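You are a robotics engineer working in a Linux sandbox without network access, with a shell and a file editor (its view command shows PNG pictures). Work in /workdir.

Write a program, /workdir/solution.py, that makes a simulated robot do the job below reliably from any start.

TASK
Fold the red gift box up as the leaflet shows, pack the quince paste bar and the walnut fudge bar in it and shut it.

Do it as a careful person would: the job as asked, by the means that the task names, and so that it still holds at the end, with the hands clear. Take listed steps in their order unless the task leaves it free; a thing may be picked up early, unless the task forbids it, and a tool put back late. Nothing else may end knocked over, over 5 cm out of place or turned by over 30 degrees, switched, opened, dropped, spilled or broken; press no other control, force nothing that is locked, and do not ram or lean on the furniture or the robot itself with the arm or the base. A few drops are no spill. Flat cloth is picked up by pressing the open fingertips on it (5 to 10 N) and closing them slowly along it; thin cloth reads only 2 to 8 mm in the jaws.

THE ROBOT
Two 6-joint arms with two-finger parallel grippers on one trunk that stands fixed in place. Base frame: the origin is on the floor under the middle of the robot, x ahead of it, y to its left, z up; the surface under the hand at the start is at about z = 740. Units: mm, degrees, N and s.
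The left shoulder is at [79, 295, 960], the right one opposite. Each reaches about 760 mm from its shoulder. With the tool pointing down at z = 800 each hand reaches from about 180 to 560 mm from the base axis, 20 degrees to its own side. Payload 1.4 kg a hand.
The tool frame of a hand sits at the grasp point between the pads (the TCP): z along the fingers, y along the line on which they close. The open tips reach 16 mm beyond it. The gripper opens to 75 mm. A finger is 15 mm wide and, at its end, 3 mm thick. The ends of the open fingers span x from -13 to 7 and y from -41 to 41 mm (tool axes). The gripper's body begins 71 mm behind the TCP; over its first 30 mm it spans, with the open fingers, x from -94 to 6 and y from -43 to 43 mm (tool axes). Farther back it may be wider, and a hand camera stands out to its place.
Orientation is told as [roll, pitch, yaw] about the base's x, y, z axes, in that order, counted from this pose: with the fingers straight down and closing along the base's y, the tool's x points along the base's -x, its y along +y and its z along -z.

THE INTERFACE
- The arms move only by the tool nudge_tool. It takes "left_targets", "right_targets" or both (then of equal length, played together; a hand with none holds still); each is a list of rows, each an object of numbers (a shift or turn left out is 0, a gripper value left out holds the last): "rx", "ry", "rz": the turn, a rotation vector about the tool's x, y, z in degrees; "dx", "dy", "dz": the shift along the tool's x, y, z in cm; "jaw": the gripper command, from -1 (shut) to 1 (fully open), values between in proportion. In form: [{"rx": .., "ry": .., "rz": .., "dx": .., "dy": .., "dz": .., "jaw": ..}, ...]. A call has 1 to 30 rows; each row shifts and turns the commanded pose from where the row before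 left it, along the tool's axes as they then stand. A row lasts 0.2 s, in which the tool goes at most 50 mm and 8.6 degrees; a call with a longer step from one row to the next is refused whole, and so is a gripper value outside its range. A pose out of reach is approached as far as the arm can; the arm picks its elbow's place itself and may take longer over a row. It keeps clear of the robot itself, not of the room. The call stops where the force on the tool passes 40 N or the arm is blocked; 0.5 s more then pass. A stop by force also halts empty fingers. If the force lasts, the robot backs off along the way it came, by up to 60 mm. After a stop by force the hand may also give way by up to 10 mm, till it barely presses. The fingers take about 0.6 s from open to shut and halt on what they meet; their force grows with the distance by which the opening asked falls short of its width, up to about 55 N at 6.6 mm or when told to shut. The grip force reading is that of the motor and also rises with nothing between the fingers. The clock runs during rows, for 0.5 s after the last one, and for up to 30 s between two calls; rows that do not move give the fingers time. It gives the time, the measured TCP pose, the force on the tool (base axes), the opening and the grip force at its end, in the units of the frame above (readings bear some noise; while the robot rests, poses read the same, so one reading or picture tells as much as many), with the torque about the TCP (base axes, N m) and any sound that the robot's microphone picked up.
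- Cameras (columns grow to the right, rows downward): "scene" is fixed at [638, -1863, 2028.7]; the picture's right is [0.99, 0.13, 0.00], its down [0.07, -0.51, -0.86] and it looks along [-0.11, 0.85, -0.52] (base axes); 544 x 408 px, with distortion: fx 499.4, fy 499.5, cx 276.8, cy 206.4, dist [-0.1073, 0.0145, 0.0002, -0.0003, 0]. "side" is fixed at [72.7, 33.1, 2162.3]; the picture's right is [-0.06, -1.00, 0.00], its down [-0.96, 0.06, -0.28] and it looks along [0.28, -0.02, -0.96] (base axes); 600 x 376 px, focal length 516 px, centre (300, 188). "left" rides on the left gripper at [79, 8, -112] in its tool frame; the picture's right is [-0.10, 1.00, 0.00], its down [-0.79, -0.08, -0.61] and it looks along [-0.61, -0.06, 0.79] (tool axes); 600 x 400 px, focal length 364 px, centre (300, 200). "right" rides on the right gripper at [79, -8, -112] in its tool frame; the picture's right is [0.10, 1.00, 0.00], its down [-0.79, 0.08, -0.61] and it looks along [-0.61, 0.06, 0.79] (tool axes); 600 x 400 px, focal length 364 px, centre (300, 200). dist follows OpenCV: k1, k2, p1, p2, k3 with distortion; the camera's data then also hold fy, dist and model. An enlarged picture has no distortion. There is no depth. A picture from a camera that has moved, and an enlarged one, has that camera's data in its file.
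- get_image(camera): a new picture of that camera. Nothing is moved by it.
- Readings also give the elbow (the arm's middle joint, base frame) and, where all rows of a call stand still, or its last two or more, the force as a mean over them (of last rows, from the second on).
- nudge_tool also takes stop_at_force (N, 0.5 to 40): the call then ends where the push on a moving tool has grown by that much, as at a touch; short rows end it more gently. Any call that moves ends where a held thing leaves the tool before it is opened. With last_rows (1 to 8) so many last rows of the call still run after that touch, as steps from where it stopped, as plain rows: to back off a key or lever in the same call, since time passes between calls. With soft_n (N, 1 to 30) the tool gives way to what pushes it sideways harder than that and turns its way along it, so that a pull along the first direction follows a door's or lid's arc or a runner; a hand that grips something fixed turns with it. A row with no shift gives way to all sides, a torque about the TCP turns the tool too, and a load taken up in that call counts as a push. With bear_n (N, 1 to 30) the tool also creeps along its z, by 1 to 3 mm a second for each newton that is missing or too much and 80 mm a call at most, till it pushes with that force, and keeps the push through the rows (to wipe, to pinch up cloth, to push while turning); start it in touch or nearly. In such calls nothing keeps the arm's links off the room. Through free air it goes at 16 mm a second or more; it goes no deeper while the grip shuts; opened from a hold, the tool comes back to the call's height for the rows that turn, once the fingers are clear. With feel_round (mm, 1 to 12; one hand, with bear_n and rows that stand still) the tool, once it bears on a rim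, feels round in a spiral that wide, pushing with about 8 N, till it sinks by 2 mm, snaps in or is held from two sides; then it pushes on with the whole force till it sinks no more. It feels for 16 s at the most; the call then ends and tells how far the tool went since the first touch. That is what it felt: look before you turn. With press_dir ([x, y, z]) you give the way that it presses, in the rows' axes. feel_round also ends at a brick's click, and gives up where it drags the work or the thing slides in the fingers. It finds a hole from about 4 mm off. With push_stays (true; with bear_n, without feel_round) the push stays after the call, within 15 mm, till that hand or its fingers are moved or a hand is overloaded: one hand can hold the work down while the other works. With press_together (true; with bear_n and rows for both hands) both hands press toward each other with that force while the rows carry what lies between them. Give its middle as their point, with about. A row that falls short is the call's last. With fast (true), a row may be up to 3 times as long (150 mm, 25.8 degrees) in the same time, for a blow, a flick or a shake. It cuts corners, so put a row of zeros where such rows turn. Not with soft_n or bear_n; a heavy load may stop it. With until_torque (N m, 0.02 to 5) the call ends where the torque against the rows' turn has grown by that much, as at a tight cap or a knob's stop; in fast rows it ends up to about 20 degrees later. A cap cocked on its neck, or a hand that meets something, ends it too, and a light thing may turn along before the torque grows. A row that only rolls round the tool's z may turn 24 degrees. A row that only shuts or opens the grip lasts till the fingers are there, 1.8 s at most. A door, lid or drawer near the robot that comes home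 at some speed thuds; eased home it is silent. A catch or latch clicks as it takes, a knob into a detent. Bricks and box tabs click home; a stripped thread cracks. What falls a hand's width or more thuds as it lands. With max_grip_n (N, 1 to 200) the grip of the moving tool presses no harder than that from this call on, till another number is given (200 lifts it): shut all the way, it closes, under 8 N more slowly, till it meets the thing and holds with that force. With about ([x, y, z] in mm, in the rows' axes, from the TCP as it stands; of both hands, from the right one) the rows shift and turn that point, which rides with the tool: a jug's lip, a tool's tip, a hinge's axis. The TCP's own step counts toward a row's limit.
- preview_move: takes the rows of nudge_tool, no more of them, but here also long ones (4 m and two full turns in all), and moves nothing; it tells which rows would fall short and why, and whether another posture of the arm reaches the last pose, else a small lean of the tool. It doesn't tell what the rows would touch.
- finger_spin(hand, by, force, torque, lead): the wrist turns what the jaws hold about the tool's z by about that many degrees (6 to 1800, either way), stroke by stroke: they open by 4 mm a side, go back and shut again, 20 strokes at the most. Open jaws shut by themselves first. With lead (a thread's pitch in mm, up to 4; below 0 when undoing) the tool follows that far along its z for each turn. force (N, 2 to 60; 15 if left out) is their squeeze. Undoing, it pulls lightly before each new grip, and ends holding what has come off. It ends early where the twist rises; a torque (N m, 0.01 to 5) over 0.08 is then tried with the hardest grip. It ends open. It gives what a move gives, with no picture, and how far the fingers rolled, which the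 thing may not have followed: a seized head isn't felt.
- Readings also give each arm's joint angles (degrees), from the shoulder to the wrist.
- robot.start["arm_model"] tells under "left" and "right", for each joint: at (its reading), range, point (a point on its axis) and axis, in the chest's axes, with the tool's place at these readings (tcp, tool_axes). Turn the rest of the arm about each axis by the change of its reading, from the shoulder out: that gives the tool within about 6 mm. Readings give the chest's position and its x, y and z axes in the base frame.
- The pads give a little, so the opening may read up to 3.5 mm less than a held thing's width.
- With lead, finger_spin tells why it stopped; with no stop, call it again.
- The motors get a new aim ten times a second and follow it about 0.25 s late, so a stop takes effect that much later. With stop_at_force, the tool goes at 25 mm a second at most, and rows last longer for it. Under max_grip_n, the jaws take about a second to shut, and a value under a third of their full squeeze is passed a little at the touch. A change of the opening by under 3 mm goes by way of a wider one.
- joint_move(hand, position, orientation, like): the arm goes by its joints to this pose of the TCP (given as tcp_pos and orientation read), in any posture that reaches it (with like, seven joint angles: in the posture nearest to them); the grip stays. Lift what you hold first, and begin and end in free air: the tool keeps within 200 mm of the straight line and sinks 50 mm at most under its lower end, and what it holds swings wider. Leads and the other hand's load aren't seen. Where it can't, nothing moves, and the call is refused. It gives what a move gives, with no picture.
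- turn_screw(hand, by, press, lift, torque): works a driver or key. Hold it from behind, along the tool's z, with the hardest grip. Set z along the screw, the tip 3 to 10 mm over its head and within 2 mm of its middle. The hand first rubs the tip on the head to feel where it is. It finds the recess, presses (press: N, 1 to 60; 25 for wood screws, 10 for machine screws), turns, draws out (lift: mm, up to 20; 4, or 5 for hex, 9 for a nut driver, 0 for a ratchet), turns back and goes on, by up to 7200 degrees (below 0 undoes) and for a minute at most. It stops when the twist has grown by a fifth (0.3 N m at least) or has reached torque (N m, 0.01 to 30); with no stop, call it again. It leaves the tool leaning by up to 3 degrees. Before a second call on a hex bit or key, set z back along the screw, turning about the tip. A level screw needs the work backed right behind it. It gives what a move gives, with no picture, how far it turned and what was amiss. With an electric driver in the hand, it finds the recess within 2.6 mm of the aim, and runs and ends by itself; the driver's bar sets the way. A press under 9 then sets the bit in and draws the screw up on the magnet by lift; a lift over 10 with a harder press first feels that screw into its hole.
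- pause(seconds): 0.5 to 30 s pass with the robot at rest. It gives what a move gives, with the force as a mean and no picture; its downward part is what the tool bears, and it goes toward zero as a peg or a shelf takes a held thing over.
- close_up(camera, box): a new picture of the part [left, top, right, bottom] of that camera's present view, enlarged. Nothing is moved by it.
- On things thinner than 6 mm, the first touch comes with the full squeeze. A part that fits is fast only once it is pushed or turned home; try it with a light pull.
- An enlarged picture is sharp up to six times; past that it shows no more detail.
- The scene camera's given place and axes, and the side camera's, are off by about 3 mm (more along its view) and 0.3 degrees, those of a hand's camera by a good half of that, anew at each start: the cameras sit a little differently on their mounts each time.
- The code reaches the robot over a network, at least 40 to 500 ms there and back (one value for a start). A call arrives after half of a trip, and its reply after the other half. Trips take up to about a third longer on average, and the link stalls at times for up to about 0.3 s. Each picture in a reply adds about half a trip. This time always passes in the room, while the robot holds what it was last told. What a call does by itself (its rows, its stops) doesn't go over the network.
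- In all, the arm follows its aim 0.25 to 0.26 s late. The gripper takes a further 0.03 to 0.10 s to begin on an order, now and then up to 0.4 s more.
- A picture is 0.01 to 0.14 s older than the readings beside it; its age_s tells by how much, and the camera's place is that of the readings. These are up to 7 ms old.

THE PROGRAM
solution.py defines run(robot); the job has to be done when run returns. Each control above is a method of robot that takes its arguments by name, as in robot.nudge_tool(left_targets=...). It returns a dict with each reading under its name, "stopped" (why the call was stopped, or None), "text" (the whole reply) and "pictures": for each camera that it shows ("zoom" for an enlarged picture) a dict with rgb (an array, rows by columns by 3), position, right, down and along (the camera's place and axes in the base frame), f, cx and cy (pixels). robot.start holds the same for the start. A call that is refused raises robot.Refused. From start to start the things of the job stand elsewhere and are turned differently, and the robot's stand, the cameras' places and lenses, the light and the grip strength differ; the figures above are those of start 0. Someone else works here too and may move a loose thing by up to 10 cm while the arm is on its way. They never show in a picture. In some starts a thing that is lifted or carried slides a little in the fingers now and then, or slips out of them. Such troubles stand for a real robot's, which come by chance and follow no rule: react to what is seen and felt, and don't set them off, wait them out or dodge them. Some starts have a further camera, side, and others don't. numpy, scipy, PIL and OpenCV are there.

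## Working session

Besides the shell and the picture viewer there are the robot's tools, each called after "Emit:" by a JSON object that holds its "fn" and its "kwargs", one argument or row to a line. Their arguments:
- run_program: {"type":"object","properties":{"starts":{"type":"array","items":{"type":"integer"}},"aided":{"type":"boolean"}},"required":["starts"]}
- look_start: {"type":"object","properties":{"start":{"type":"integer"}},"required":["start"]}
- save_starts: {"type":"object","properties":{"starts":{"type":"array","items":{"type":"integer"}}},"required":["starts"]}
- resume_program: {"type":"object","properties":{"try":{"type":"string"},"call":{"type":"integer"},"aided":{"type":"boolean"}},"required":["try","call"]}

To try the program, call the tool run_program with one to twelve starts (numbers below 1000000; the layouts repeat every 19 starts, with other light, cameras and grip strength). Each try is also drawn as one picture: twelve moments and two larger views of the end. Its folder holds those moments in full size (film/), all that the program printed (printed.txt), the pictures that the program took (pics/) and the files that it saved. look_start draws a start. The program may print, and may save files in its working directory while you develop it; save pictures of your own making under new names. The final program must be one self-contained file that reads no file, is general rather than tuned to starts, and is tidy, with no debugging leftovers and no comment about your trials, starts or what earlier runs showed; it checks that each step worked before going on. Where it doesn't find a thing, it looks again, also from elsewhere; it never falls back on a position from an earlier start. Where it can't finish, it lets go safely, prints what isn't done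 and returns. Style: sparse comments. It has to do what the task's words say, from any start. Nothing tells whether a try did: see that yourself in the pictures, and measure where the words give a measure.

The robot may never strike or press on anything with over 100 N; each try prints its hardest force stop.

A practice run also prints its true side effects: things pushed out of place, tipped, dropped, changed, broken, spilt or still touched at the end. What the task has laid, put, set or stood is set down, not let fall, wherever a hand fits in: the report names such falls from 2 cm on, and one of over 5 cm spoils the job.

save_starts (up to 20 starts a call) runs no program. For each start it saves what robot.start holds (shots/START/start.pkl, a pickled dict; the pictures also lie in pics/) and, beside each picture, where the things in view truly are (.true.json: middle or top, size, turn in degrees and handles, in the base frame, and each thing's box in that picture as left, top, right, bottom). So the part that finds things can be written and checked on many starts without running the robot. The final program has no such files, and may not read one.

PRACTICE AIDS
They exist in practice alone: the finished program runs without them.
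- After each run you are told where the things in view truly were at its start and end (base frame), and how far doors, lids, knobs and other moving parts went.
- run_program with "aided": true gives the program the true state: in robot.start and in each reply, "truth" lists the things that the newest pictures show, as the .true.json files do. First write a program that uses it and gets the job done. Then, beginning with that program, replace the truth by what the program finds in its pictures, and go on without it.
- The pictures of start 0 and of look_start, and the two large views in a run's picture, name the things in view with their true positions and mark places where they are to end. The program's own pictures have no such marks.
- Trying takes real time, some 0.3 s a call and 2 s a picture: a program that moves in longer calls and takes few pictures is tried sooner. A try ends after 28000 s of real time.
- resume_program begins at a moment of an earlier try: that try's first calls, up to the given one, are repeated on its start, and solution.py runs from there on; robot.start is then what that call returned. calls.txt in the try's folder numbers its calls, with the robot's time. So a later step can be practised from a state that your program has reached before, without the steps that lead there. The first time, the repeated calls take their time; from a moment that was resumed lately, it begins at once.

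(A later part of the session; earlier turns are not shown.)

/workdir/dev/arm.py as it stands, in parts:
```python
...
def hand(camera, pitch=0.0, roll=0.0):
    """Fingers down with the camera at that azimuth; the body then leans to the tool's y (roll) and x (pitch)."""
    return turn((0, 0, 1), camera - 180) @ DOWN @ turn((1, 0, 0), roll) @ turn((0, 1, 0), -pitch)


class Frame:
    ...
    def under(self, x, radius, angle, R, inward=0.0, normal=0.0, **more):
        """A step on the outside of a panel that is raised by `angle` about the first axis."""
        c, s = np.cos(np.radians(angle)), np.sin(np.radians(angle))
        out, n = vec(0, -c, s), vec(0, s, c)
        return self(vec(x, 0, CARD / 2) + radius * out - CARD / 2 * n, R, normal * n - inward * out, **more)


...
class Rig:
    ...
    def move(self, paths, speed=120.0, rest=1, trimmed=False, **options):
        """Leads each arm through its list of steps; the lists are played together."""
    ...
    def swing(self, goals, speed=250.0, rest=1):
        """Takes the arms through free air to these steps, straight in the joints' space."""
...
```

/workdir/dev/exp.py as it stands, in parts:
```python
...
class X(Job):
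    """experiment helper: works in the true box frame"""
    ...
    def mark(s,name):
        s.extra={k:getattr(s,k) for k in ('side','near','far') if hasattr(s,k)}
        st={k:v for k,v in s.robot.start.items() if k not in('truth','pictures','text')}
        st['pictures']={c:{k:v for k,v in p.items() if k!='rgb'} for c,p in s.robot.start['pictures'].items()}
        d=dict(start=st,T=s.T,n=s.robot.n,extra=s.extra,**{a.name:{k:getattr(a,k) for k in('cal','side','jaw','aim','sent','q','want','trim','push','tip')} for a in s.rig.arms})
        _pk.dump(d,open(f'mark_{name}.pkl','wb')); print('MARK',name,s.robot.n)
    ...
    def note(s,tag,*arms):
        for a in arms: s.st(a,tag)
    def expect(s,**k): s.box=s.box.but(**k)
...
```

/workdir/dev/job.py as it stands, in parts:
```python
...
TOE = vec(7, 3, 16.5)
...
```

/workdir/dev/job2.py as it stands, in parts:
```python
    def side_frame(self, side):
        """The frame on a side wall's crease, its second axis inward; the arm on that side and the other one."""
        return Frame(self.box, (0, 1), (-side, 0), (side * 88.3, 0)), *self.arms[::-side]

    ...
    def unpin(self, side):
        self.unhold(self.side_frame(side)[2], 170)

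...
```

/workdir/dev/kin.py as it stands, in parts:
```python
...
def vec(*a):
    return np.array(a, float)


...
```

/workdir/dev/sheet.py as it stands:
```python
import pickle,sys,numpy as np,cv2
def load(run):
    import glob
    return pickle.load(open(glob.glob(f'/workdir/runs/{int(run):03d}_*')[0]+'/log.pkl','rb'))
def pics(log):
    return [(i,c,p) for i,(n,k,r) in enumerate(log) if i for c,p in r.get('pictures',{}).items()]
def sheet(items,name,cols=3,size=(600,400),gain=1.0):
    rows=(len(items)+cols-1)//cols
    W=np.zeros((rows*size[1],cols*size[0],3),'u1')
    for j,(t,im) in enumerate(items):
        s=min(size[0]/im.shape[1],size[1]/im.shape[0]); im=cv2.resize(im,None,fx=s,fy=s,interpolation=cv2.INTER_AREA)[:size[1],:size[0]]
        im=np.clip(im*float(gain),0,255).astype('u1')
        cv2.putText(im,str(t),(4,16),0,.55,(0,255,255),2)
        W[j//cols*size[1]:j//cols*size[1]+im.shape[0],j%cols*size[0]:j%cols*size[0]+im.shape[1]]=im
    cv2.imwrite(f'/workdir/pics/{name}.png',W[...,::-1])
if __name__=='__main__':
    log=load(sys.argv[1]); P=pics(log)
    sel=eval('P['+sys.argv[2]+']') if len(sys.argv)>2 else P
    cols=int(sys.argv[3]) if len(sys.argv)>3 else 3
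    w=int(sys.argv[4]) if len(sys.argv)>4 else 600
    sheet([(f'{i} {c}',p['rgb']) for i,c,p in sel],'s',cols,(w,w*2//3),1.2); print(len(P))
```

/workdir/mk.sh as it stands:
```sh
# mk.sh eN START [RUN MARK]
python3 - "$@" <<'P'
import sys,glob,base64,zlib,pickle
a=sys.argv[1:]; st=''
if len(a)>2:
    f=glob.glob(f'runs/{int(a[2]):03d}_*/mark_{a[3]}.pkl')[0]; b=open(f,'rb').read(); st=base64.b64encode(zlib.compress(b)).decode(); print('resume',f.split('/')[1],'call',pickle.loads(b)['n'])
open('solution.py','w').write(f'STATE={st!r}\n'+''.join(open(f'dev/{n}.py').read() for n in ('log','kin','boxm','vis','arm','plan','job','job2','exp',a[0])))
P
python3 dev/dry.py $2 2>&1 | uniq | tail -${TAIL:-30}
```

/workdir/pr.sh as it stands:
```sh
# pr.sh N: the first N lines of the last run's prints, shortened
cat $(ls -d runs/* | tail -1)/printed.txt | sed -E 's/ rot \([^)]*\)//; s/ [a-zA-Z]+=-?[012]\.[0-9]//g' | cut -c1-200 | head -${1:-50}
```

```bash
cd /workdir; sh pr.sh 22; cat dev/vis.py dev/plan.py
```

```text
roll 0 l 108 tip (-88 -8 114) err (-6 3 0) F (-1 0 -2) w0.1 | topL=4 fearL=89 outerL=87 bearL=88 front=81 back=69 fearR=83 bearR=72 box 410,-4,741 -94 0
roll 0 l 109 tip (-80 -9 113) err (-6 4 -1) F (0 4 -1) w74.8 | innerL=5 topL=6 fearL=89 outerL=90 bearL=89 front=81 back=69 fearR=83 bearR=72 box 410,-4,741 -94 0
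roll 20 l 110 tip (-68 -9 107) err (-3 4 2) F (-2 0 -2) w74.6 | innerL=11 topL=13 fearL=96 outerL=91 bearL=93 front=81 back=69 fearR=83 bearR=72 box 410,-4,741 -94 0
roll 45 l 111 tip (-51 -10 95) err (-3 5 5) F (-3 -4 2) w74.7 | innerL=14 topL=34 fearL=106 outerL=92 bearL=97 front=81 back=69 fearR=83 bearR=72 box 410,-4,741 -94 0
roll 70 l 112 tip (-43 -9 77) err (0 4 7) F (-3 -3 3) w74.7 | innerL=17 topL=60 fearL=98 outerL=91 bearL=99 front=81 back=69 fearR=83 bearR=72 box 410,-4,741 -94 0
roll 95 l 113 tip (-48 -9 55) err (9 4 10) F (-3 -4 4) w74.7 | innerL=50 topL=63 fearL=94 outerL=91 bearL=98 front=81 back=69 fearR=83 bearR=72 box 410,-4,741 -94 0
roll 120 l 114 tip (-52 -7 38) err (9 2 8) F (-1 -3 2) w66.1 | innerL=80 topL=58 fearL=89 outerL=88 bearL=89 front=81 back=68 fearR=83 bearR=72 box 410,-4,741 -94 0
roll 140 l 115 tip (-60 -4 30) err (8 -2 3) F (3 -1 6) w47.8 | innerL=96 topL=52 fearL=89 outerL=89 bearL=89 front=81 back=68 fearR=83 bearR=72 box 411,-4,741 -94 0
roll 160 l 116 tip (-63 -4 29) err (0 -3 -5) F (2 -3 10) w28.8 | innerL=104 topL=49 fearL=89 outerL=89 bearL=89 front=81 back=68 fearR=83 bearR=72 box 412,-2,741 -94 0
roll 175 l 117 tip (-74 -4 29) err (0 -4 -9) F (0 -4 12) w17.6 | innerL=117 topL=48 fearL=90 outerL=90 bearL=89 front=81 back=68 fearR=83 bearR=72 box 413,-2,741 -94 0
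pinched l 118 tip (-82 -3 29) err (1 -4 -7) F (1 1 3) w8.5 | innerL=125 topL=53 fearL=90 outerL=90 bearL=90 front=81 back=68 fearR=83 bearR=72 box 413,-1,741 -94 0
pressed l 119 tip (-83 -5 27) err (1 -3 -5) F (0 -1 15) w8.5 | innerL=124 topL=54 fearL=90 outerL=90 bearL=90 front=81 back=68 fearR=83 bearR=72 box 413,-1,741 -94 0
open l 120 tip (-74 -2 30) err (-8 -6 -6) F (0 0 -2) w27.4 | innerL=116 topL=37 fearL=89 outerL=90 bearL=89 front=81 back=67 fearR=83 bearR=72 box 413,-1,741 -94 0
rolled l 121 tip (-84 -55 149) err (2 2 1) F (-1 0 -3) w48.5 | innerL=69 topL=31 fearL=83 outerL=51 bearL=71 front=81 back=67 fearR=83 bearR=72 box 413,-1,741 -94 0
MARK rollL 121
   look innerL=69 topL=31 fearL=83 outerL=51 bearL=71 front=81 back=67 fearR=83 bearR=72 box 413,-1,741 -94 0
real time 53.2 calls 123


class Box:
    """Where the box lies and how far each crease is folded."""

    def __init__(self, x, y, yaw, **folds):
        self.state = dict(x=x, y=y, yaw=yaw, **folds)
        self.R, self.t = turn((0, 0, 1), yaw), vec(x, y, TABLE)

    def __getitem__(self, name):
        return self.state.get(name, 0.0)

    def but(self, **changes):
        return Box(**{**self.state, **changes})

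    def at(self, u, v, w=0.0):
        return self.R @ vec(u, v, w) + self.t

    def local(self, p):
        return (p - self.t) @ self.R

    def panels(self):
        return {name: (self.R @ R, self.R @ t + self.t) for name, (R, t) in panel_poses(self.state).items()}


class View:
    """A picture without distortion and its camera's pose."""

    def __init__(self, picture):
        self.f, self.c = picture['f'], vec(picture['cx'], picture['cy'])
        self.rgb = picture['rgb']
        if 'dist' in picture:
            K = np.array([[self.f, 0, self.c[0] - 0.5], [0, picture['fy'], self.c[1] - 0.5], [0, 0, 1]])
            self.rgb = cv2.undistort(self.rgb, K, np.array(picture['dist'], float))
        self.p = vec(*picture['position'])
        self.R = Rotation.from_matrix(np.c_[picture['right'], picture['down'], picture['along']]).as_matrix()
        smooth = cv2.GaussianBlur(self.rgb.astype(np.float32), (0, 0), 0.7)
        self.light = smooth.mean(2)
        self.red = (smooth[..., 0] - smooth[..., 1:].max(2)) / (smooth[..., 0] + 15)
        card = self.red > 0.5
        self.bright = np.median(self.light[card]) * 1.1 if card.sum() > 50 else 50.0

    def project(self, X, shift=None):
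        p, R = self.p, self.R
        if shift is not None:
            p, R = p + shift[:3], expm(np.radians(shift[3:])) @ R
        d = (X - p) @ R
        return self.f * d[..., :2] / np.maximum(d[..., 2:], 5.0) + self.c

    def sample(self, image, x, outside=np.nan):
        return map_coordinates(image, [x[..., 1] - 0.5, x[..., 0] - 0.5], order=1, cval=outside)

    def evidence(self):
        """1 on red card, -1 on what is light and not red, 0 on what may be a hand."""
        return np.float32(self.red > 0.42) - np.float32((self.red < 0.3) & (self.light > self.bright))

    def silhouette(self, box, shift=None):
        mask = np.zeros(self.red.shape, np.uint8)
        for name, (R, t) in box.panels().items():
            x = self.project(CORNERS[name] @ R.T + t, shift)
            cv2.fillConvexPoly(mask, cv2.convexHull(np.int32(np.clip(x - 0.5, -2e4, 2e4) * 8)), 1, shift=3)
        return mask

    def matches(self, box, shift, reach):
        """For points on the model's outline, the nearest step from red to light along the normal."""
        mask, found = self.silhouette(box, shift), {}
        steps = np.arange(-reach - 4, reach + 4.01, 0.5)
        for name, (R, t) in box.panels().items():
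            P, T = EDGES[name]
            N = np.cross(T, (0, 0, 1))
            x, ahead, out, top = (self.project((P + d) @ R.T + t, shift) for d in (0, T, N, vec(0, 0, CARD)))
            n = (ahead - x)[:, ::-1] * (-1, 1)
            n *= (np.sign(((out - x) * n).sum(1)) / (np.linalg.norm(n, axis=1) + 1e-9))[:, None]
            upper = (((top - x) * n).sum(1) > 0)[:, None]
            x, P = np.where(upper, top, x), P + upper * vec(0, 0, CARD)
            free = (self.sample(mask, x + 2.5 * n, 1) == 0) & (self.sample(mask, x + 5 * n, 1) == 0)
            P, x, n = P[free], x[free], n[free]
            line = x[:, None] + steps[:, None] * n[:, None]
            red, light = self.sample(self.red, line), self.sample(self.light, line)
            step = ((red[:, 7:-8] > 0.4) & (red[:, 8:-7] <= 0.4) & (red[:, 15:] < 0.28)
                    & (light[:, 15:] > self.bright))
            i = np.flatnonzero(step.any(1))
            if len(i):
                k = np.where(step[i], np.abs(steps[7:-8]), 1e9).argmin(1) + 7
                offset = steps[k] + 0.5 * (red[i, k] - 0.4) / (red[i, k] - red[i, k + 1])
                found[name] = P[i], n[i], x[i] + offset[:, None] * n[i]
        return found


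def fit_box(views, box, free, slack, reaches):
    """Fits the box's `free` values (name: spread) and each camera's pose (spread `slack`) to the outline.

    Returns the box, the cameras' shifts and the number of close edge points on each panel."""
    names = list(free)
    spread = np.r_[list(free.values()), np.repeat(np.array(slack * len(views), float), 3)]
    x = np.zeros(len(spread))

    def unpack(x):
        x = x * spread
        return box.but(**{n: box[n] + d for n, d in zip(names, x)}), x[len(names):].reshape(-1, 6)

    def errors(x):
        model, shifts = unpack(x)
        poses = model.panels()
        return [(name, ((view.project(P @ poses[name][0].T + poses[name][1], shift) - to) * n).sum(1))
                for view, shift, found in zip(views, shifts, seen) for name, (P, n, to) in found.items()]

    for reach in reaches:
        model, shifts = unpack(x)
        seen = [view.matches(model, shift, reach) for view, shift in zip(views, shifts)]
        if not any(seen):
            return box, unpack(x * 0)[1], {}
        scale = max(reach / 5, 0.7)
        for _ in range(3):
            e = np.concatenate([e for _, e in errors(x)])
            J = np.array([np.concatenate([e for _, e in errors(x + d)]) - e for d in np.eye(len(x)) * 1e-4]).T * 1e4
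            w = 0.3 / (scale ** 2 + e ** 2)
            x = x - np.linalg.solve(J.T @ (J * w[:, None]) + np.eye(len(x)), J.T @ (w * e) + x)
    close = {}
    for name, e in errors(x):
        close[name] = close.get(name, 0) + int((np.abs(e) < 1.5).sum())
    return *unpack(x), close


GRID = 4.0


def table_grid(w=0.0):
    x, y = np.meshgrid(np.arange(0, 1100, GRID), np.arange(-800, 800, GRID))
    return np.dstack([x, y, np.full_like(x, TABLE + w)])


def search_blank(views):
    """The flat blank's rough place, by template, and the share of it that shows red."""
    grid = table_grid(CARD)
    seen = [view.sample(view.evidence(), view.project(grid), 0) for view in views]
    score = np.float32(np.max(seen, 0) + 0.3 * np.minimum(np.min(seen, 0), 0) * (np.max(seen, 0) <= 0))
    best = 0.0, None
    for yaw in range(-180, 180, 5):
        shape = np.zeros((161, 161), np.float32)
        for panel in PANELS.values():
            outline = np.array(panel[3]) @ turn((0, 0, 1), yaw)[:2, :2].T
            cv2.fillPoly(shape, [np.int32(np.round(outline / GRID + 80))], 1)
        kernel = 2 * shape - cv2.dilate(shape, np.ones((9, 9)))
        _, top, _, (i, j) = cv2.minMaxLoc(cv2.filter2D(score, -1, kernel, borderType=cv2.BORDER_CONSTANT))
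        top /= np.abs(kernel).sum()
        if top > best[0]:
            best = top, Box(*grid[j, i, :2], yaw)
    return best[1], best[0]


# Nooks of the blank's outline in pairs; a fingertip in each cages the blank.
NOOKS = [((145, -65), (-145, 65)), ((145, -65), (-113, 127)), ((145, -65), (-87, 226)),
         ((113, 127), (-113, 127)), ((0, -119), (87, 226))]
RIM = np.vstack([EDGES[name][0][::3] for name in PANELS])


def wrapped(angle):
    return (angle + 180) % 360 - 180


def apart(a, b):
    return (np.linalg.norm(a[:, None, :3] - b[None, :, :3], axis=2) - a[:, None, 3] - b[None, :, 3]).min()


def slid(box, goal, s):
    return box.but(x=box['x'] + (goal['x'] - box['x']) * s, y=box['y'] + (goal['y'] - box['y']) * s,
                   yaw=box['yaw'] + wrapped(goal['yaw'] - box['yaw']) * s)


def remaining(box, goal):
    return np.linalg.norm(box.t - goal.t) + 3 * abs(wrapped(box['yaw'] - goal['yaw']))


def plan_slide(arms, box, goal, near, far):
    """The nooks for the two arms, and the place nearest to the goal that they can bring the blank to."""
    pairs = [[(s * u, v) for u, v in pair[::k]] for pair in NOOKS for s in (1, -1) for k in (1, -1)]
    turn_by = wrapped(goal['yaw'] - box['yaw'])
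    ends = [Box(goal['x'] + dx, goal['y'] + dy, box['yaw'] + turn_by * s)
            for s in (1, 0.85, 0.7, 0.55, 0.4, 0.2, 0) for dx in (0, -30, 30) for dy in (0, -40, 40, -80, 80)]
    for end in sorted(ends, key=lambda end: remaining(end, goal)):
        way = [slid(box, end, s) for s in np.linspace(0, 1, 7)]
        if max((RIM @ b.R[0]).max() + b['x'] for b in way) > far:
            continue
        options = []
        for pair in pairs:
            spots = np.array([[b.at(*nook) for nook in pair] for b in way])
            reach = max(arm.distance(p) for row in spots for arm, p in zip(arms, row))
            if spots[..., 0].min() > max(near, 265) and reach < 565 and (spots[:, 0, 1] - spots[:, 1, 1]).min() > 60:
                options.append((max(reach, 470) - 0.2 * np.linalg.norm(spots[0, 0] - spots[0, 1]), pair, spots))
        for _, pair, spots in sorted(options, key=lambda option: option[0]):
            if all(apart(*(arm.balls(arm.solve(step.p, step.R)[0]) for arm, p in zip(arms, row)
                           for step in [Step(p, arm.easy(p))])) > 20 for row in spots[::2]):
                return pair, end
    return None, None
```

View /workdir/runs/047_start17/film.png

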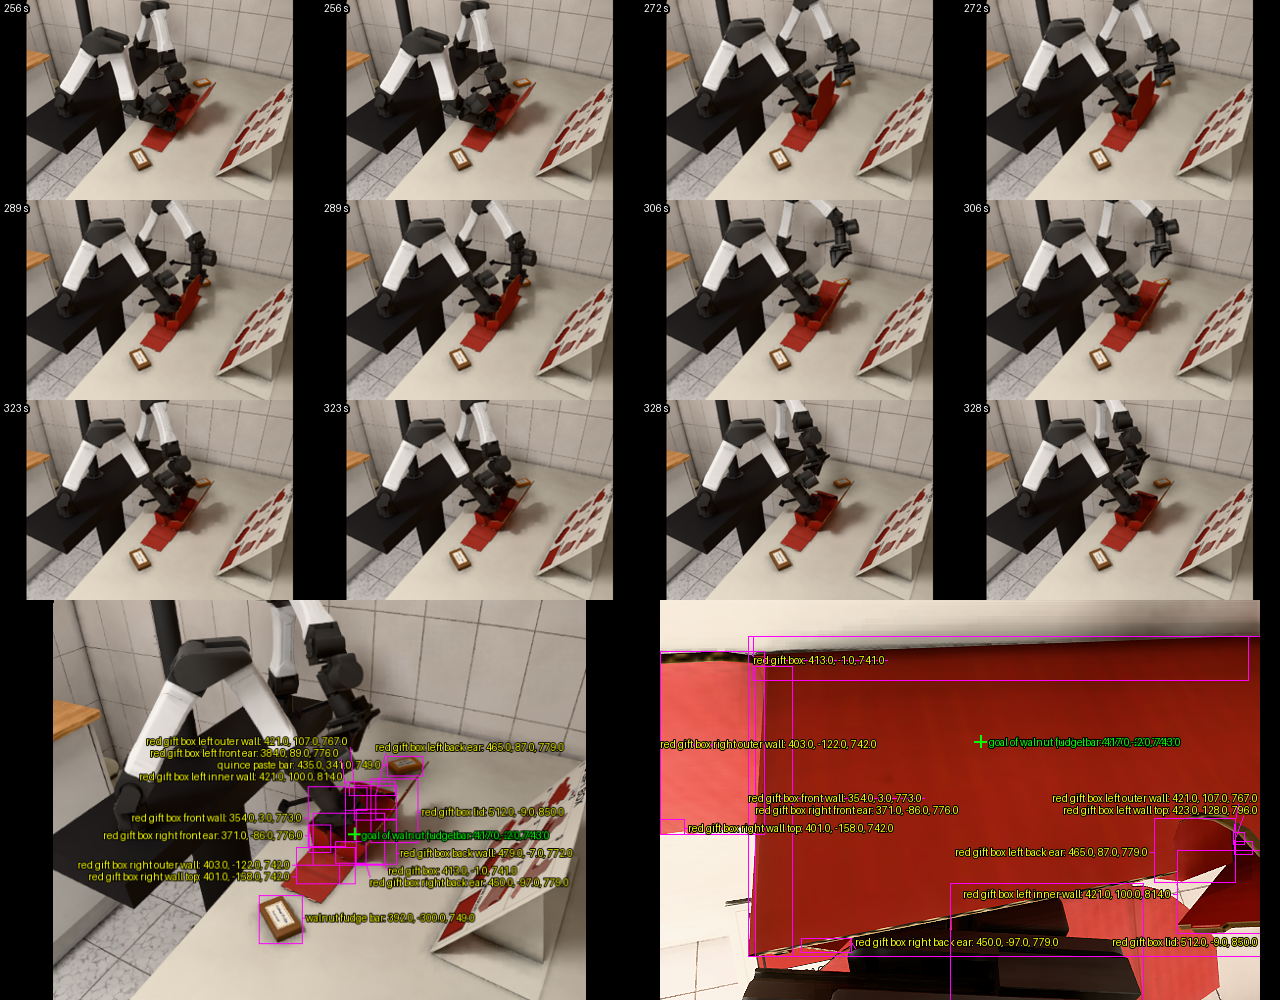

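```bash
cd /workdir; ls runs/047_start17 runs/047_start17/pics; python3 dev/sheet.py 47 : 2 800
```

```text
runs/047_start17:
calls.txt
film
film.png
log.pkl
mark_rollL.pkl
pics
printed.txt
solution.py

runs/047_start17/pics:
161_zoom.json
161_zoom.png
162_left.json
162_left.png
2
```

View /workdir/pics/leaf.png

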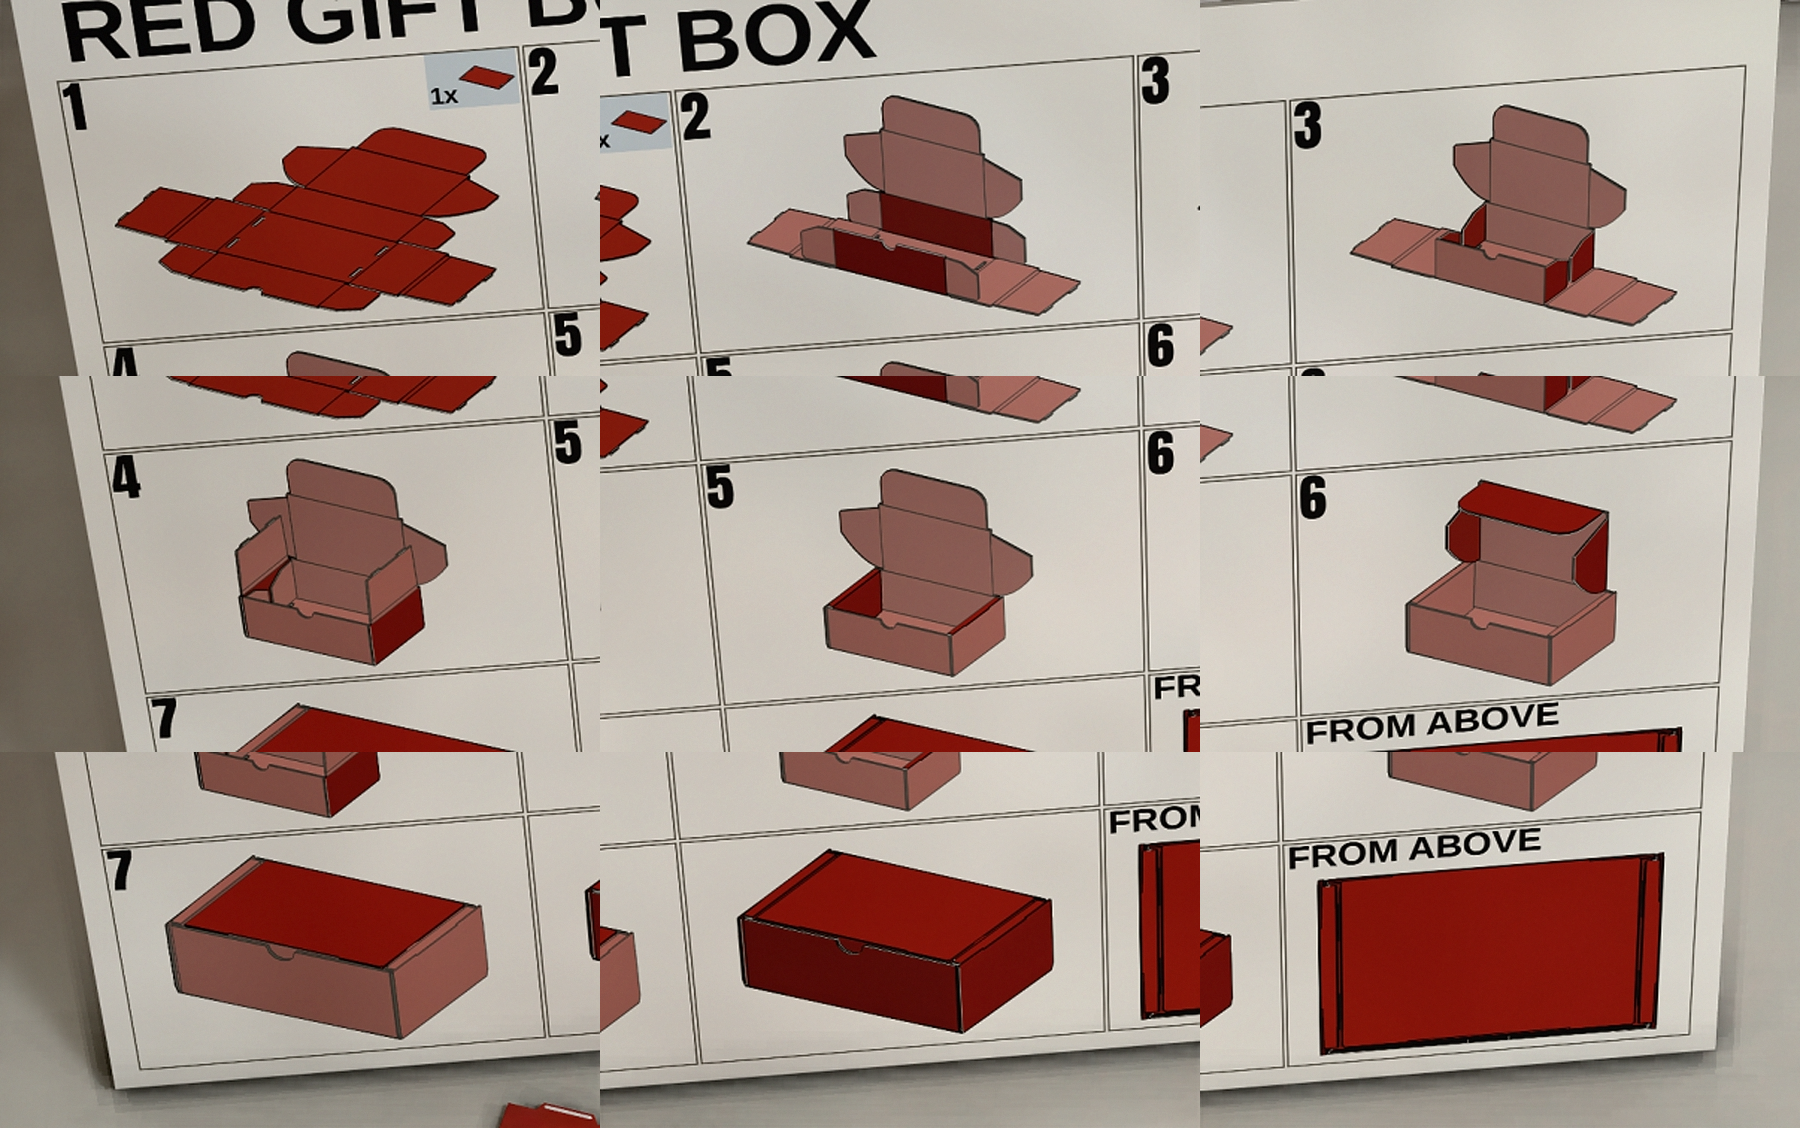

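```bash
cd /workdir; cat dev/dry.py dev/log.py dev/geo.py pr.sh; cat > dev/e18.py <<'E'
def go(robot):
    x=X(robot); x.side=1; side=-1
    W, arm, other = x.side_frame(side); rig=x.rig
    def curl(radius, angle, roll, normal=0):
        return W.under(-5, radius, angle, hand(180, 25, -roll), 0, normal, jaw=-1, tip=TOE)
    def over(angle, roll, width, force, radius=44):
        c, s = np.cos(np.radians(angle)), np.sin(np.radians(angle))
        at = vec(-5, 3.3, 68) + radius * vec(0, s, c) + (1.3 + angle / 55) * vec(0, -c, s)
        return W(at, hand(180, 30, -roll), force * vec(0, c, -s), width / 37.5 - 1, (7, width / 2 + (3 if angle < 90 else 0), 16.5))
    def pinch(width,down=0,z=28): return W((-5, 3.3, z), hand(180, 30, 0), (0,0,-down), jaw=width/37.5-1, tip=(7, 0, 16.5))
    rig.move({arm: [curl(190, 35, 52), curl(160, 30, 55), curl(112, 35, 55), curl(112, 60, 50, 1), curl(112, 88, 40, 2.5)]}, 120)
    rig.move({arm: [over(*s) for s in ((0, 36, 75, 2.5), (20, 32, 75, 4.5), (45, 24, 75, 5), (70, 15, 75, 5), (95, 5, 75, 5), (120, 0, 66, 5), (140, 0, 48, 4), (160, 0, 28, 2))]+[pinch(15)]}, 80)
    x.expect(outerL=90,topL=90,innerL=88,fearL=90,bearL=90)
    x.note('rolled',arm); x.mark('roll')
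    x.unpin(side); x.note('unpinned',arm)
    V=x.side_frame(-side)[0]
    def behind(angle, out=0, speed=None):
        c, s = np.cos(np.radians(angle)), np.sin(np.radians(angle))
        return V((65 + 115 * c - 0.4 * out, -24 - out, 115 * s + out * 0.6), hand(180, 25, -58), jaw=-1, tip=(7, 0, 16.5), speed=speed)
    rig.swing({other: V((-30, -70, 170), hand(180, 25, -35), jaw=-1)})
    rig.move({other: [behind(52, 60), behind(52), behind(96)]}, 150)
    x.note('back up',other,arm); x.mark('backup')
    rig.move({arm:[pinch(15,10)]},rest=3); x.note('down',arm)
    rig.move({arm:[pinch(0,10)]},rest=3); x.note('pinch',arm)
    rig.move({arm:[pinch(0,20)]},rest=3); x.note('press',arm); x.mark('press')
E
sh mk.sh e18 17 46 outer
```

```text
"""dry run of solution.py against a kinematic stand-in: prints reach warnings and clearances"""
import pickle,sys,numpy as np,builtins,os
ns={}; exec(open('solution.py').read(),ns); exec(open('dev/geo.py').read(),ns)
st=pickle.load(open(f'shots/{sys.argv[1]}/start.pkl','rb'))
import json,glob
st['truth']=[t for f in glob.glob(f'shots/{sys.argv[1]}/pics/*.true.json') for t in json.load(open(f))['things']]
class Fake:
    class Refused(Exception): pass
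    def __init__(s):
        s.start=st; s.r={k:v for k,v in st.items() if k not in('pictures','truth')}; s.t=0
        s.ch={h:ns['Chain'](st['arm_model'][h],np.array(st['chest position'])) for h in ('left','right')}
        s.pose={h:(np.array(st[h+'_tcp_pos']),ns['from_rpy'](st[h+'_orientation'])) for h in s.ch}; s.q={h:s.ch[h].q0 for h in s.ch}
        s.arms={h:ns['Arm'](h,st) for h in s.ch}
        if ns['STATE']:
            import base64,zlib
            d=pickle.loads(zlib.decompress(base64.b64decode(ns['STATE'])))
            for h in s.ch: s.q[h]=d[h]['aim']; s.put(h,*d[h]['sent']); s.arms[h].cal=d[h]['cal']
    def put(s,h,p,R):
        s.pose[h]=p,R; s.q[h]=s.ch[h].ik(p,R,s.q[h])[0]; q=np.degrees(s.q[h])
        s.r.update({h+'_tcp_pos':list(p),h+'_orientation':list(ns['to_rpy'](R)),h+'_joint angles':list(np.insert(q,2,0))})
    def joint_move(s,hand,position,orientation,**k):
        s.put(hand,np.array(position),ns['from_rpy'](orientation)); return dict(s.r)
    def nudge_tool(s,left_targets=None,right_targets=None,**k):
        m=1e9; worst={}
        for i in range(len(left_targets or right_targets)):
            for h,rows in (('left',left_targets),('right',right_targets)):
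                if rows:
                    r=rows[i];p,R=s.pose[h]; s.put(h,p+R@np.array([r.get(k,0) for k in('dx','dy','dz')])*10,R@ns['expm'](np.radians([r.get(k,0) for k in('rx','ry','rz')])))
            for h,rows in (('left',left_targets),('right',right_targets)):
                if rows and 'JOB' in ns:
                    p,R=s.arms[h].true(s.q[h]); P,Lb=ns['cloud'](ns['Step'](p,R,tip=(0,0,0)),rows[i]['jaw'])
                    B=s.arms[h].balls(s.q[h])[-7:]; P=np.vstack([P[::2]]+[b[:3]+b[3]*ns['SPH'][::2] for b in B]); Lb=np.r_[Lb[::2],['arm']*(7*60)]
                    keep=(Lb!='tip')&(P[:,2]<1000); P,Lb=P[keep],Lb[keep]
                    if len(P) and not np.any(ns['JOB'].arms[h=='right'].push):
                      for name,(Rp,t) in ns['JOB'].box.panels().items():
                        near=abs((P-t)@Rp[:,2])<8
                        if near.any():
                            d=ns['panel_dist'](P[near],name,Rp,t)[0]; j=d.argmin()
                            if d[j]<4: worst.setdefault((h[0],name,str(Lb[near][j])),i)
            a,b=[s.arms[h].balls(s.q[h]) for h in s.ch]
            m=min(m,(np.linalg.norm(a[:,None,:3]-b[None,:,:3],axis=2)-a[:,None,3]-b[None,:,3]).min()); s.t+=.2
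        s.t+=.7
        if worst and os.environ.get('HIT'): builtins.print('call',ns['JOB'].robot.n,'touch',' '.join('/'.join(k)+'@%d'%i for k,i in worst.items()))
        if m<20: builtins.print('ARMS CLOSE',round(m),np.round(s.pose['left'][0]),np.round(s.pose['right'][0]))
        return dict(s.r)
    def get_image(s,camera,**k): s.t+=.3; return dict(stopped=None,pictures={camera:st['pictures'][camera]})
    def close_up(s,camera,**k): s.t+=.3; return dict(stopped=None,pictures={'zoom':st['pictures'][camera]})
    def pause(s,seconds): s.t+=seconds; return dict(s.r)
ns['print']=lambda *a: builtins.print(*a) if (len(sys.argv)>2 or str(a[0]).startswith(('REACH','=='))) else None
ns['Arm'].pose=lambda s:s.true(s.aim)
ns["DRY"]=True; f=Fake(); os.chdir('/tmp'); ns['run'](f); print('sim time',f.t)
import pickle as _pk, time as _time
class Logged:
    """dev only: records every call and reply"""
    def __init__(s, robot):
        s._r=robot; s.start=robot.start; s.Refused=robot.Refused; s.log=[('start',{},robot.start)]; s.t0=_time.time(); s.n=0
    def __getattr__(s,name):
        f=getattr(s._r,name)
        def g(**k):
            s.n+=1
            r=f(**k); s.log.append((name,k,r)); return r
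        return g
    def save(s):
        _pk.dump(s.log,open('log.pkl','wb')); print('real time',round(_time.time()-s.t0,1),'calls',s.n)
"""dev only: hand point cloud, clearances, drawings"""
from scipy.spatial import cKDTree
def hand_cloud(jaw):
    h=(jaw+1)*18.75; P=[]; L=[]
    for z in np.r_[np.arange(16.5,-20,-2.5),np.arange(-20,-72,-5)]:
        x0=np.interp(z,[-71,-52,-42,-25,15],[-94,-90,-60,-40,-7]); t=np.interp(z,[-50,-38,-10,16.5],[30,25,10,3])
        for s in (1,-1):
            for x in np.linspace(x0,7,2+int((7-x0)/4)):
                for y in (h,h+t): P.append((x,s*y,z)); L.append('tip' if z>0 else 'fing')
            for y in np.linspace(h,h+t,2+int(t/4)):
                for x in (x0,7): P.append((x,s*y,z)); L.append('tip' if z>0 else 'fing')
    for x in np.linspace(-94,6,16):
        for y in np.linspace(-43,43,14):
            for z in np.linspace(-101,-71,5):
                if x in(-94,6) or abs(y)==43 or z in(-101,-71): P.append((x,y,z)); L.append('body')
    for z in np.arange(-101,-200,-7):
        for a in np.arange(0,6.28,.25): P.append((-44.5+31*np.cos(a),31*np.sin(a),z)); L.append('wrist')
    for c,r,l in (((79,0,-112),24,'cam'),((40,0,-118),9,'cam'),((20,0,-121),9,'cam'),((55,0,-116),9,'cam')):
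        for p in SPH: P.append(np.array(c)+r*p); L.append(l)
    return np.array(P),np.array(L)
_i=np.arange(120)+.5; _z=1-2*_i/120; SPH=np.c_[np.sqrt(1-_z**2)*np.cos(_i*2.39996),np.sqrt(1-_z**2)*np.sin(_i*2.39996),_z]
_HC={}
def cloud(step,jaw=None,arm=None):
    jaw=round(step.jaw if jaw is None else jaw,1)
    if jaw not in _HC: _HC[jaw]=hand_cloud(jaw)
    P,L=_HC[jaw]; P=P@step.R.T+step.p
    if arm is not None:
        q,m=arm.solve(step.p,step.R)
        if m>1 or arm.room(q)<3: print('   REACH',round(m),np.degrees(q).round())
        B=arm.balls(q)[-7:]; P=np.vstack([P]+[b[:3]+b[3]*SPH for b in B]); L=np.r_[L,['arm']*(7*120)]
    return P,L
def panel_dist(P,name,R,t):
    l=(P-t)@R; o=np.array(PANELS[name][3],float); a=o; d=np.roll(o,-1,0)-o
    s=np.clip(((l[:,None,:2]-a)*d).sum(2)/(d*d).sum(1),0,1); e=np.linalg.norm(l[:,None,:2]-a-s[...,None]*d,axis=2).min(1)
    y=l[:,1:2]; cr=((a[:,1]>y)!=(a[:,1]+d[:,1]>y))&(l[:,0:1]<a[:,0]+(y-a[:,1])*d[:,0]/np.where(d[:,1]==0,1e-9,d[:,1]))
    ins=cr.sum(1)%2==1; w=l[:,2]-CARD/2
    return np.hypot(np.where(ins,0,e),np.maximum(abs(w)-CARD/2,0)),ins,w
def clear(box,*items,lim=12,tag=''):
    """items: (step, jaw, arm)"""
    out=[]; C=[cloud(*i) for i in items]
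    for k,(P,L) in enumerate(C):
        for name,(R,t) in box.panels().items():
            d,ins,w=panel_dist(P,name,R,t); i=d.argmin()
            if d[i]<lim:
                m=ins&(abs(w)<25); deep=min(w[m].max(),-w[m].min()) if d[i]<1.5 and m.any() else 0
                out.append(f'{k}:{name}/{L[i]} {d[i]:.0f}'+(f'(deep {deep:.0f})' if deep>0 else ''))
        m=L!='tip'; i=P[m,2].argmin()
        if P[m,2][i]-TABLE<lim-4: out.append(f'{k}:table/{L[m][i]} {P[m,2][i]-TABLE:.0f}')
    if len(C)==2:
        d,j=cKDTree(C[0][0]).query(C[1][0]); i=d.argmin()
        if d[i]<40: out.append(f'HANDS {C[0][1][j[i]]}/{C[1][1][i]} {d[i]:.0f}')
    print(tag,'|',', '.join(out))
def draw(box,*items,views=((0,0),(90,0),(0,90)),size=420,span=420,c=(0,0,90),tag=''):
    C=[cloud(*i)[0] for i in items]; ims=[]
    for az,el in views:
        E=box.R@turn((0,0,1),az)@turn((1,0,0),-el); im=np.full((size,size,3),255,'u1')
        pr=lambda P:np.int32(((P-box.at(*c))@E)[:,[0,2]]*(1,-1)*size/span+size/2)
        for P,col in zip(C,((0,0,200),(0,140,0))):
            for x,y in pr(P):
                if 0<=x<size and 0<=y<size: im[y,x]=col
        for n,(R,t) in box.panels().items():
            cv2.polylines(im,[pr(np.array([(u,v,CARD/2) for u,v in PANELS[n][3]])@R.T+t)],True,(220,0,0),1)
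        cv2.putText(im,str(tag),(4,16),0,.5,(0,0,0),1); ims.append(im)
    return np.hstack(ims)
def show(rows): cv2.imwrite('/workdir/pics/g.png',np.vstack(rows)[...,::-1])
# pr.sh N: the first N lines of the last run's prints, shortened
cat $(ls -d runs/* | tail -1)/printed.txt | sed -E 's/ rot \([^)]*\)//; s/ [a-zA-Z]+=-?[012]\.[0-9]//g' | cut -c1-200 | head -${1:-50}
resume 046_start17 call 107
sim time 20.39999999999997
```

Emit:
{"fn": "resume_program", "kwargs": {
  "try": "046_start17",
  "call": 107,
  "aided": true
}}

```text
start 17: the program ran to its end; ended at 326 s after 8 calls; force stops 0; side effects: gift box right dust is still touched; gift box left side is still touched; gift box left inner is still touched; picture: runs/048_start17/film.png
truly, at the start (base frame, mm): red gift box middle [458.0, -45.0, 741.0], turned -49.0 degrees; quince paste bar middle [435.0, 341.0, 749.0], turned -130.0 degrees; red gift box inside top [461.0, -43.0, 743.0], turned -49.0 degrees; walnut fudge bar middle [392.0, -300.0, 749.0], turned -36.0 degrees; red gift box left inner wall middle [333.0, 101.0, 741.0], turned to 0.0 degrees (shut 90.0, open 0.0); red gift box left wall top middle [356.0, 74.0, 741.0], turned to 0.0 degrees (shut 90.0, open 0.0); red gift box left front ear middle [322.0, -18.0, 741.0], turned to -0.0 degrees (shut 90.0, open 0.0); red gift box left outer wall middle [379.0, 47.0, 741.0], turned to -0.0 degrees (shut 90.0, open 0.0); red gift box left back ear middle [452.0, 93.0, 741.0], turned to 0.0 degrees (shut 90.0, open 0.0); red gift box front wall middle [392.0, -101.0, 741.0], turned to 0.0 degrees (shut 90.0, open 0.0); red gift box left lid wing middle [522.0, 143.0, 741.0], turned to 0.0 degrees (shut 90.0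, open 0.0); red gift box back wall middle [524.0, 11.0, 741.0], turned to -0.0 degrees (shut 90.0, open 0.0); red gift box right front ear middle [464.0, -183.0, 741.0], turned to -0.0 degrees (shut 90.0, open 0.0); red gift box lid middle [588.0, 66.0, 741.0], turned to -0.0 degrees (shut 90.0, open 0.0); red gift box right outer wall middle [536.0, -137.0, 741.0], turned to -0.0 degrees (shut 90.0, open 0.0)
truly, at the end (base frame, mm): red gift box middle [409.0, -9.0, 742.0], turned -99.0 degrees; quince paste bar middle [435.0, 341.0, 749.0], turned -130.0 degrees; walnut fudge bar middle [392.0, -300.0, 749.0], turned -36.0 degrees; red gift box left wall top middle [422.0, 76.0, 809.0], turned to 46.4 degrees (shut 90.0, open 0.0); red gift box left inner wall middle [420.0, 66.0, 780.0], turned to 118.8 degrees (shut 90.0, open 0.0); red gift box left outer wall middle [422.0, 79.0, 774.0], turned to 90.0 degrees (shut 90.0, open 0.0); red gift box right lid wing middle [473.0, -114.0, 858.0], turned to 38.9 degrees (shut 90.0, open 0.0); red gift box left front ear middle [387.0, 81.0, 776.0], turned to 89.5 degrees (shut 90.0, open 0.0); red gift box left back ear middle [464.0, 69.0, 779.0], turned to 89.5 degrees (shut 90.0, open 0.0); red gift box right back ear middle [439.0, -106.0, 780.0], turned to 72.3 degrees (shut 90.0, open 0.0); red gift box front wall middle [350.0, 0.0, 774.0], turned to 81.2 degrees (shut 90.0, open 0.0); red gift box back wall middle [474.0, -19.0, 773.0], turned to 68.2 degrees (shut 90.0, open 0.0); red gift box left lid wing middle [516.0, 78.0, 852.0], turned to 1.3 degrees (shut 90.0, open 0.0); red gift box lid middle [501.0, -22.0, 853.0], turned to 4.6 degrees (shut 90.0, open 0.0); red gift box right outer wall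 middle [391.0, -129.0, 743.0], turned to -0.3 degrees (shut 90.0, open 0.0); red gift box right wall top middle [385.0, -164.0, 743.0], turned to 0.1 degrees (shut 90.0, open 0.0)
truly, parts that move: red gift box left inner wall turns from 90 (shut) to 0 (open) degrees: 0 at the start, 0 to 119 on the way, 118.8 at the end; red gift box left wall top turns from 90 (shut) to 0 (open) degrees: 0 at the start, 0 to 49.3 on the way, 46.4 at the end; red gift box left front ear turns from 90 (shut) to 0 (open) degrees: -0 at the start, -0 to 89.5 on the way, 89.5 at the end; red gift box left outer wall turns from 90 (shut) to 0 (open) degrees: -0 at the start, -0 to 90 on the way, 90 at the end; red gift box left back ear turns from 90 (shut) to 0 (open) degrees: 0 at the start, 0 to 89.5 on the way, 89.5 at the end; red gift box front wall turns from 90 (shut) to 0 (open) degrees: 0 at the start, 0 to 82.3 on the way, 81.2 at the end; red gift box left lid wing turns from 90 (shut) to 0 (open) degrees: 0 at the start, 0 to 1.3 on the way, 1.3 at the end; red gift box back wall turns from 90 (shut) to 0 (open) degrees: -0 at the start, -0 to 71.5 on the way, 68.2 at the end
rolled l 109 tip (-80 -5 41) err (-5 -1 -13) rot (-1 1 0) F (0 -3 9) w18.5 | innerL=108 topL=49 fearL=89 outerL=89 bearL=89 front=81 wingL=1.3 back=68 fearR=83 bearR=72 box 411,-4,741 -94 0
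MARK roll 109
unpinned l 110 tip (-80 -6 41) err (-8 -4 -13) rot (-1 2 1) F (0 -1 3) w18.1 | innerL=113 topL=45 fearL=89 outerL=90 bearL=89 front=81 wingL=1.3 back=68 fearR=83 bearR=72 box 413,-7,742 -95 0
back up r 112 tip (108 67 109) err (-4 -6 5) rot (-1 1 2) F (1 4 -3) w0.0 | innerL=113 topL=44 fearL=89 outerL=90 bearL=89 front=81 wingL=1.3 back=68 lid=4 wingR=39 bearR=72 box 409,-9,742 -98 0
back up l 112 tip (-80 -5 42) err (-10 -5 -14) rot (-1 2 2) F (0 -1 5) w18.3 | innerL=113 topL=44 fearL=89 outerL=90 bearL=89 front=81 wingL=1.3 back=68 lid=4 wingR=39 bearR=72 box 409,-9,742 -98 0
MARK backup 112
down l 113 tip (-80 -6 40) err (-10 -5 -12) rot (-1 2 2) F (0 -3 17) w18.3 | innerL=113 topL=44 fearL=89 outerL=90 bearL=89 front=81 wingL=1.3 back=68 lid=4 wingR=39 bearR=72 box 409,-9,742 -98 0
pinch l 114 tip (-81 -7 40) err (-8 -5 -12) rot (-1 2 2) F (0 -3 14) w14.3 | innerL=119 topL=45 fearL=90 outerL=90 bearL=90 front=81 wingL=1.3 back=68 lid=4 wingR=39 bearR=72 box 409,-9,742 -99 0
press l 115 tip (-81 -9 38) err (-8 -4 -10) rot (-2 2 2) F (-1 -5 26) w13.8 | innerL=119 topL=46 fearL=90 outerL=90 bearL=90 front=81 wingL=1.3 back=68 lid=4 wingR=39 bearR=72 box 409,-9,742 -99 0
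MARK press 115
real time 35.3 calls 115
```

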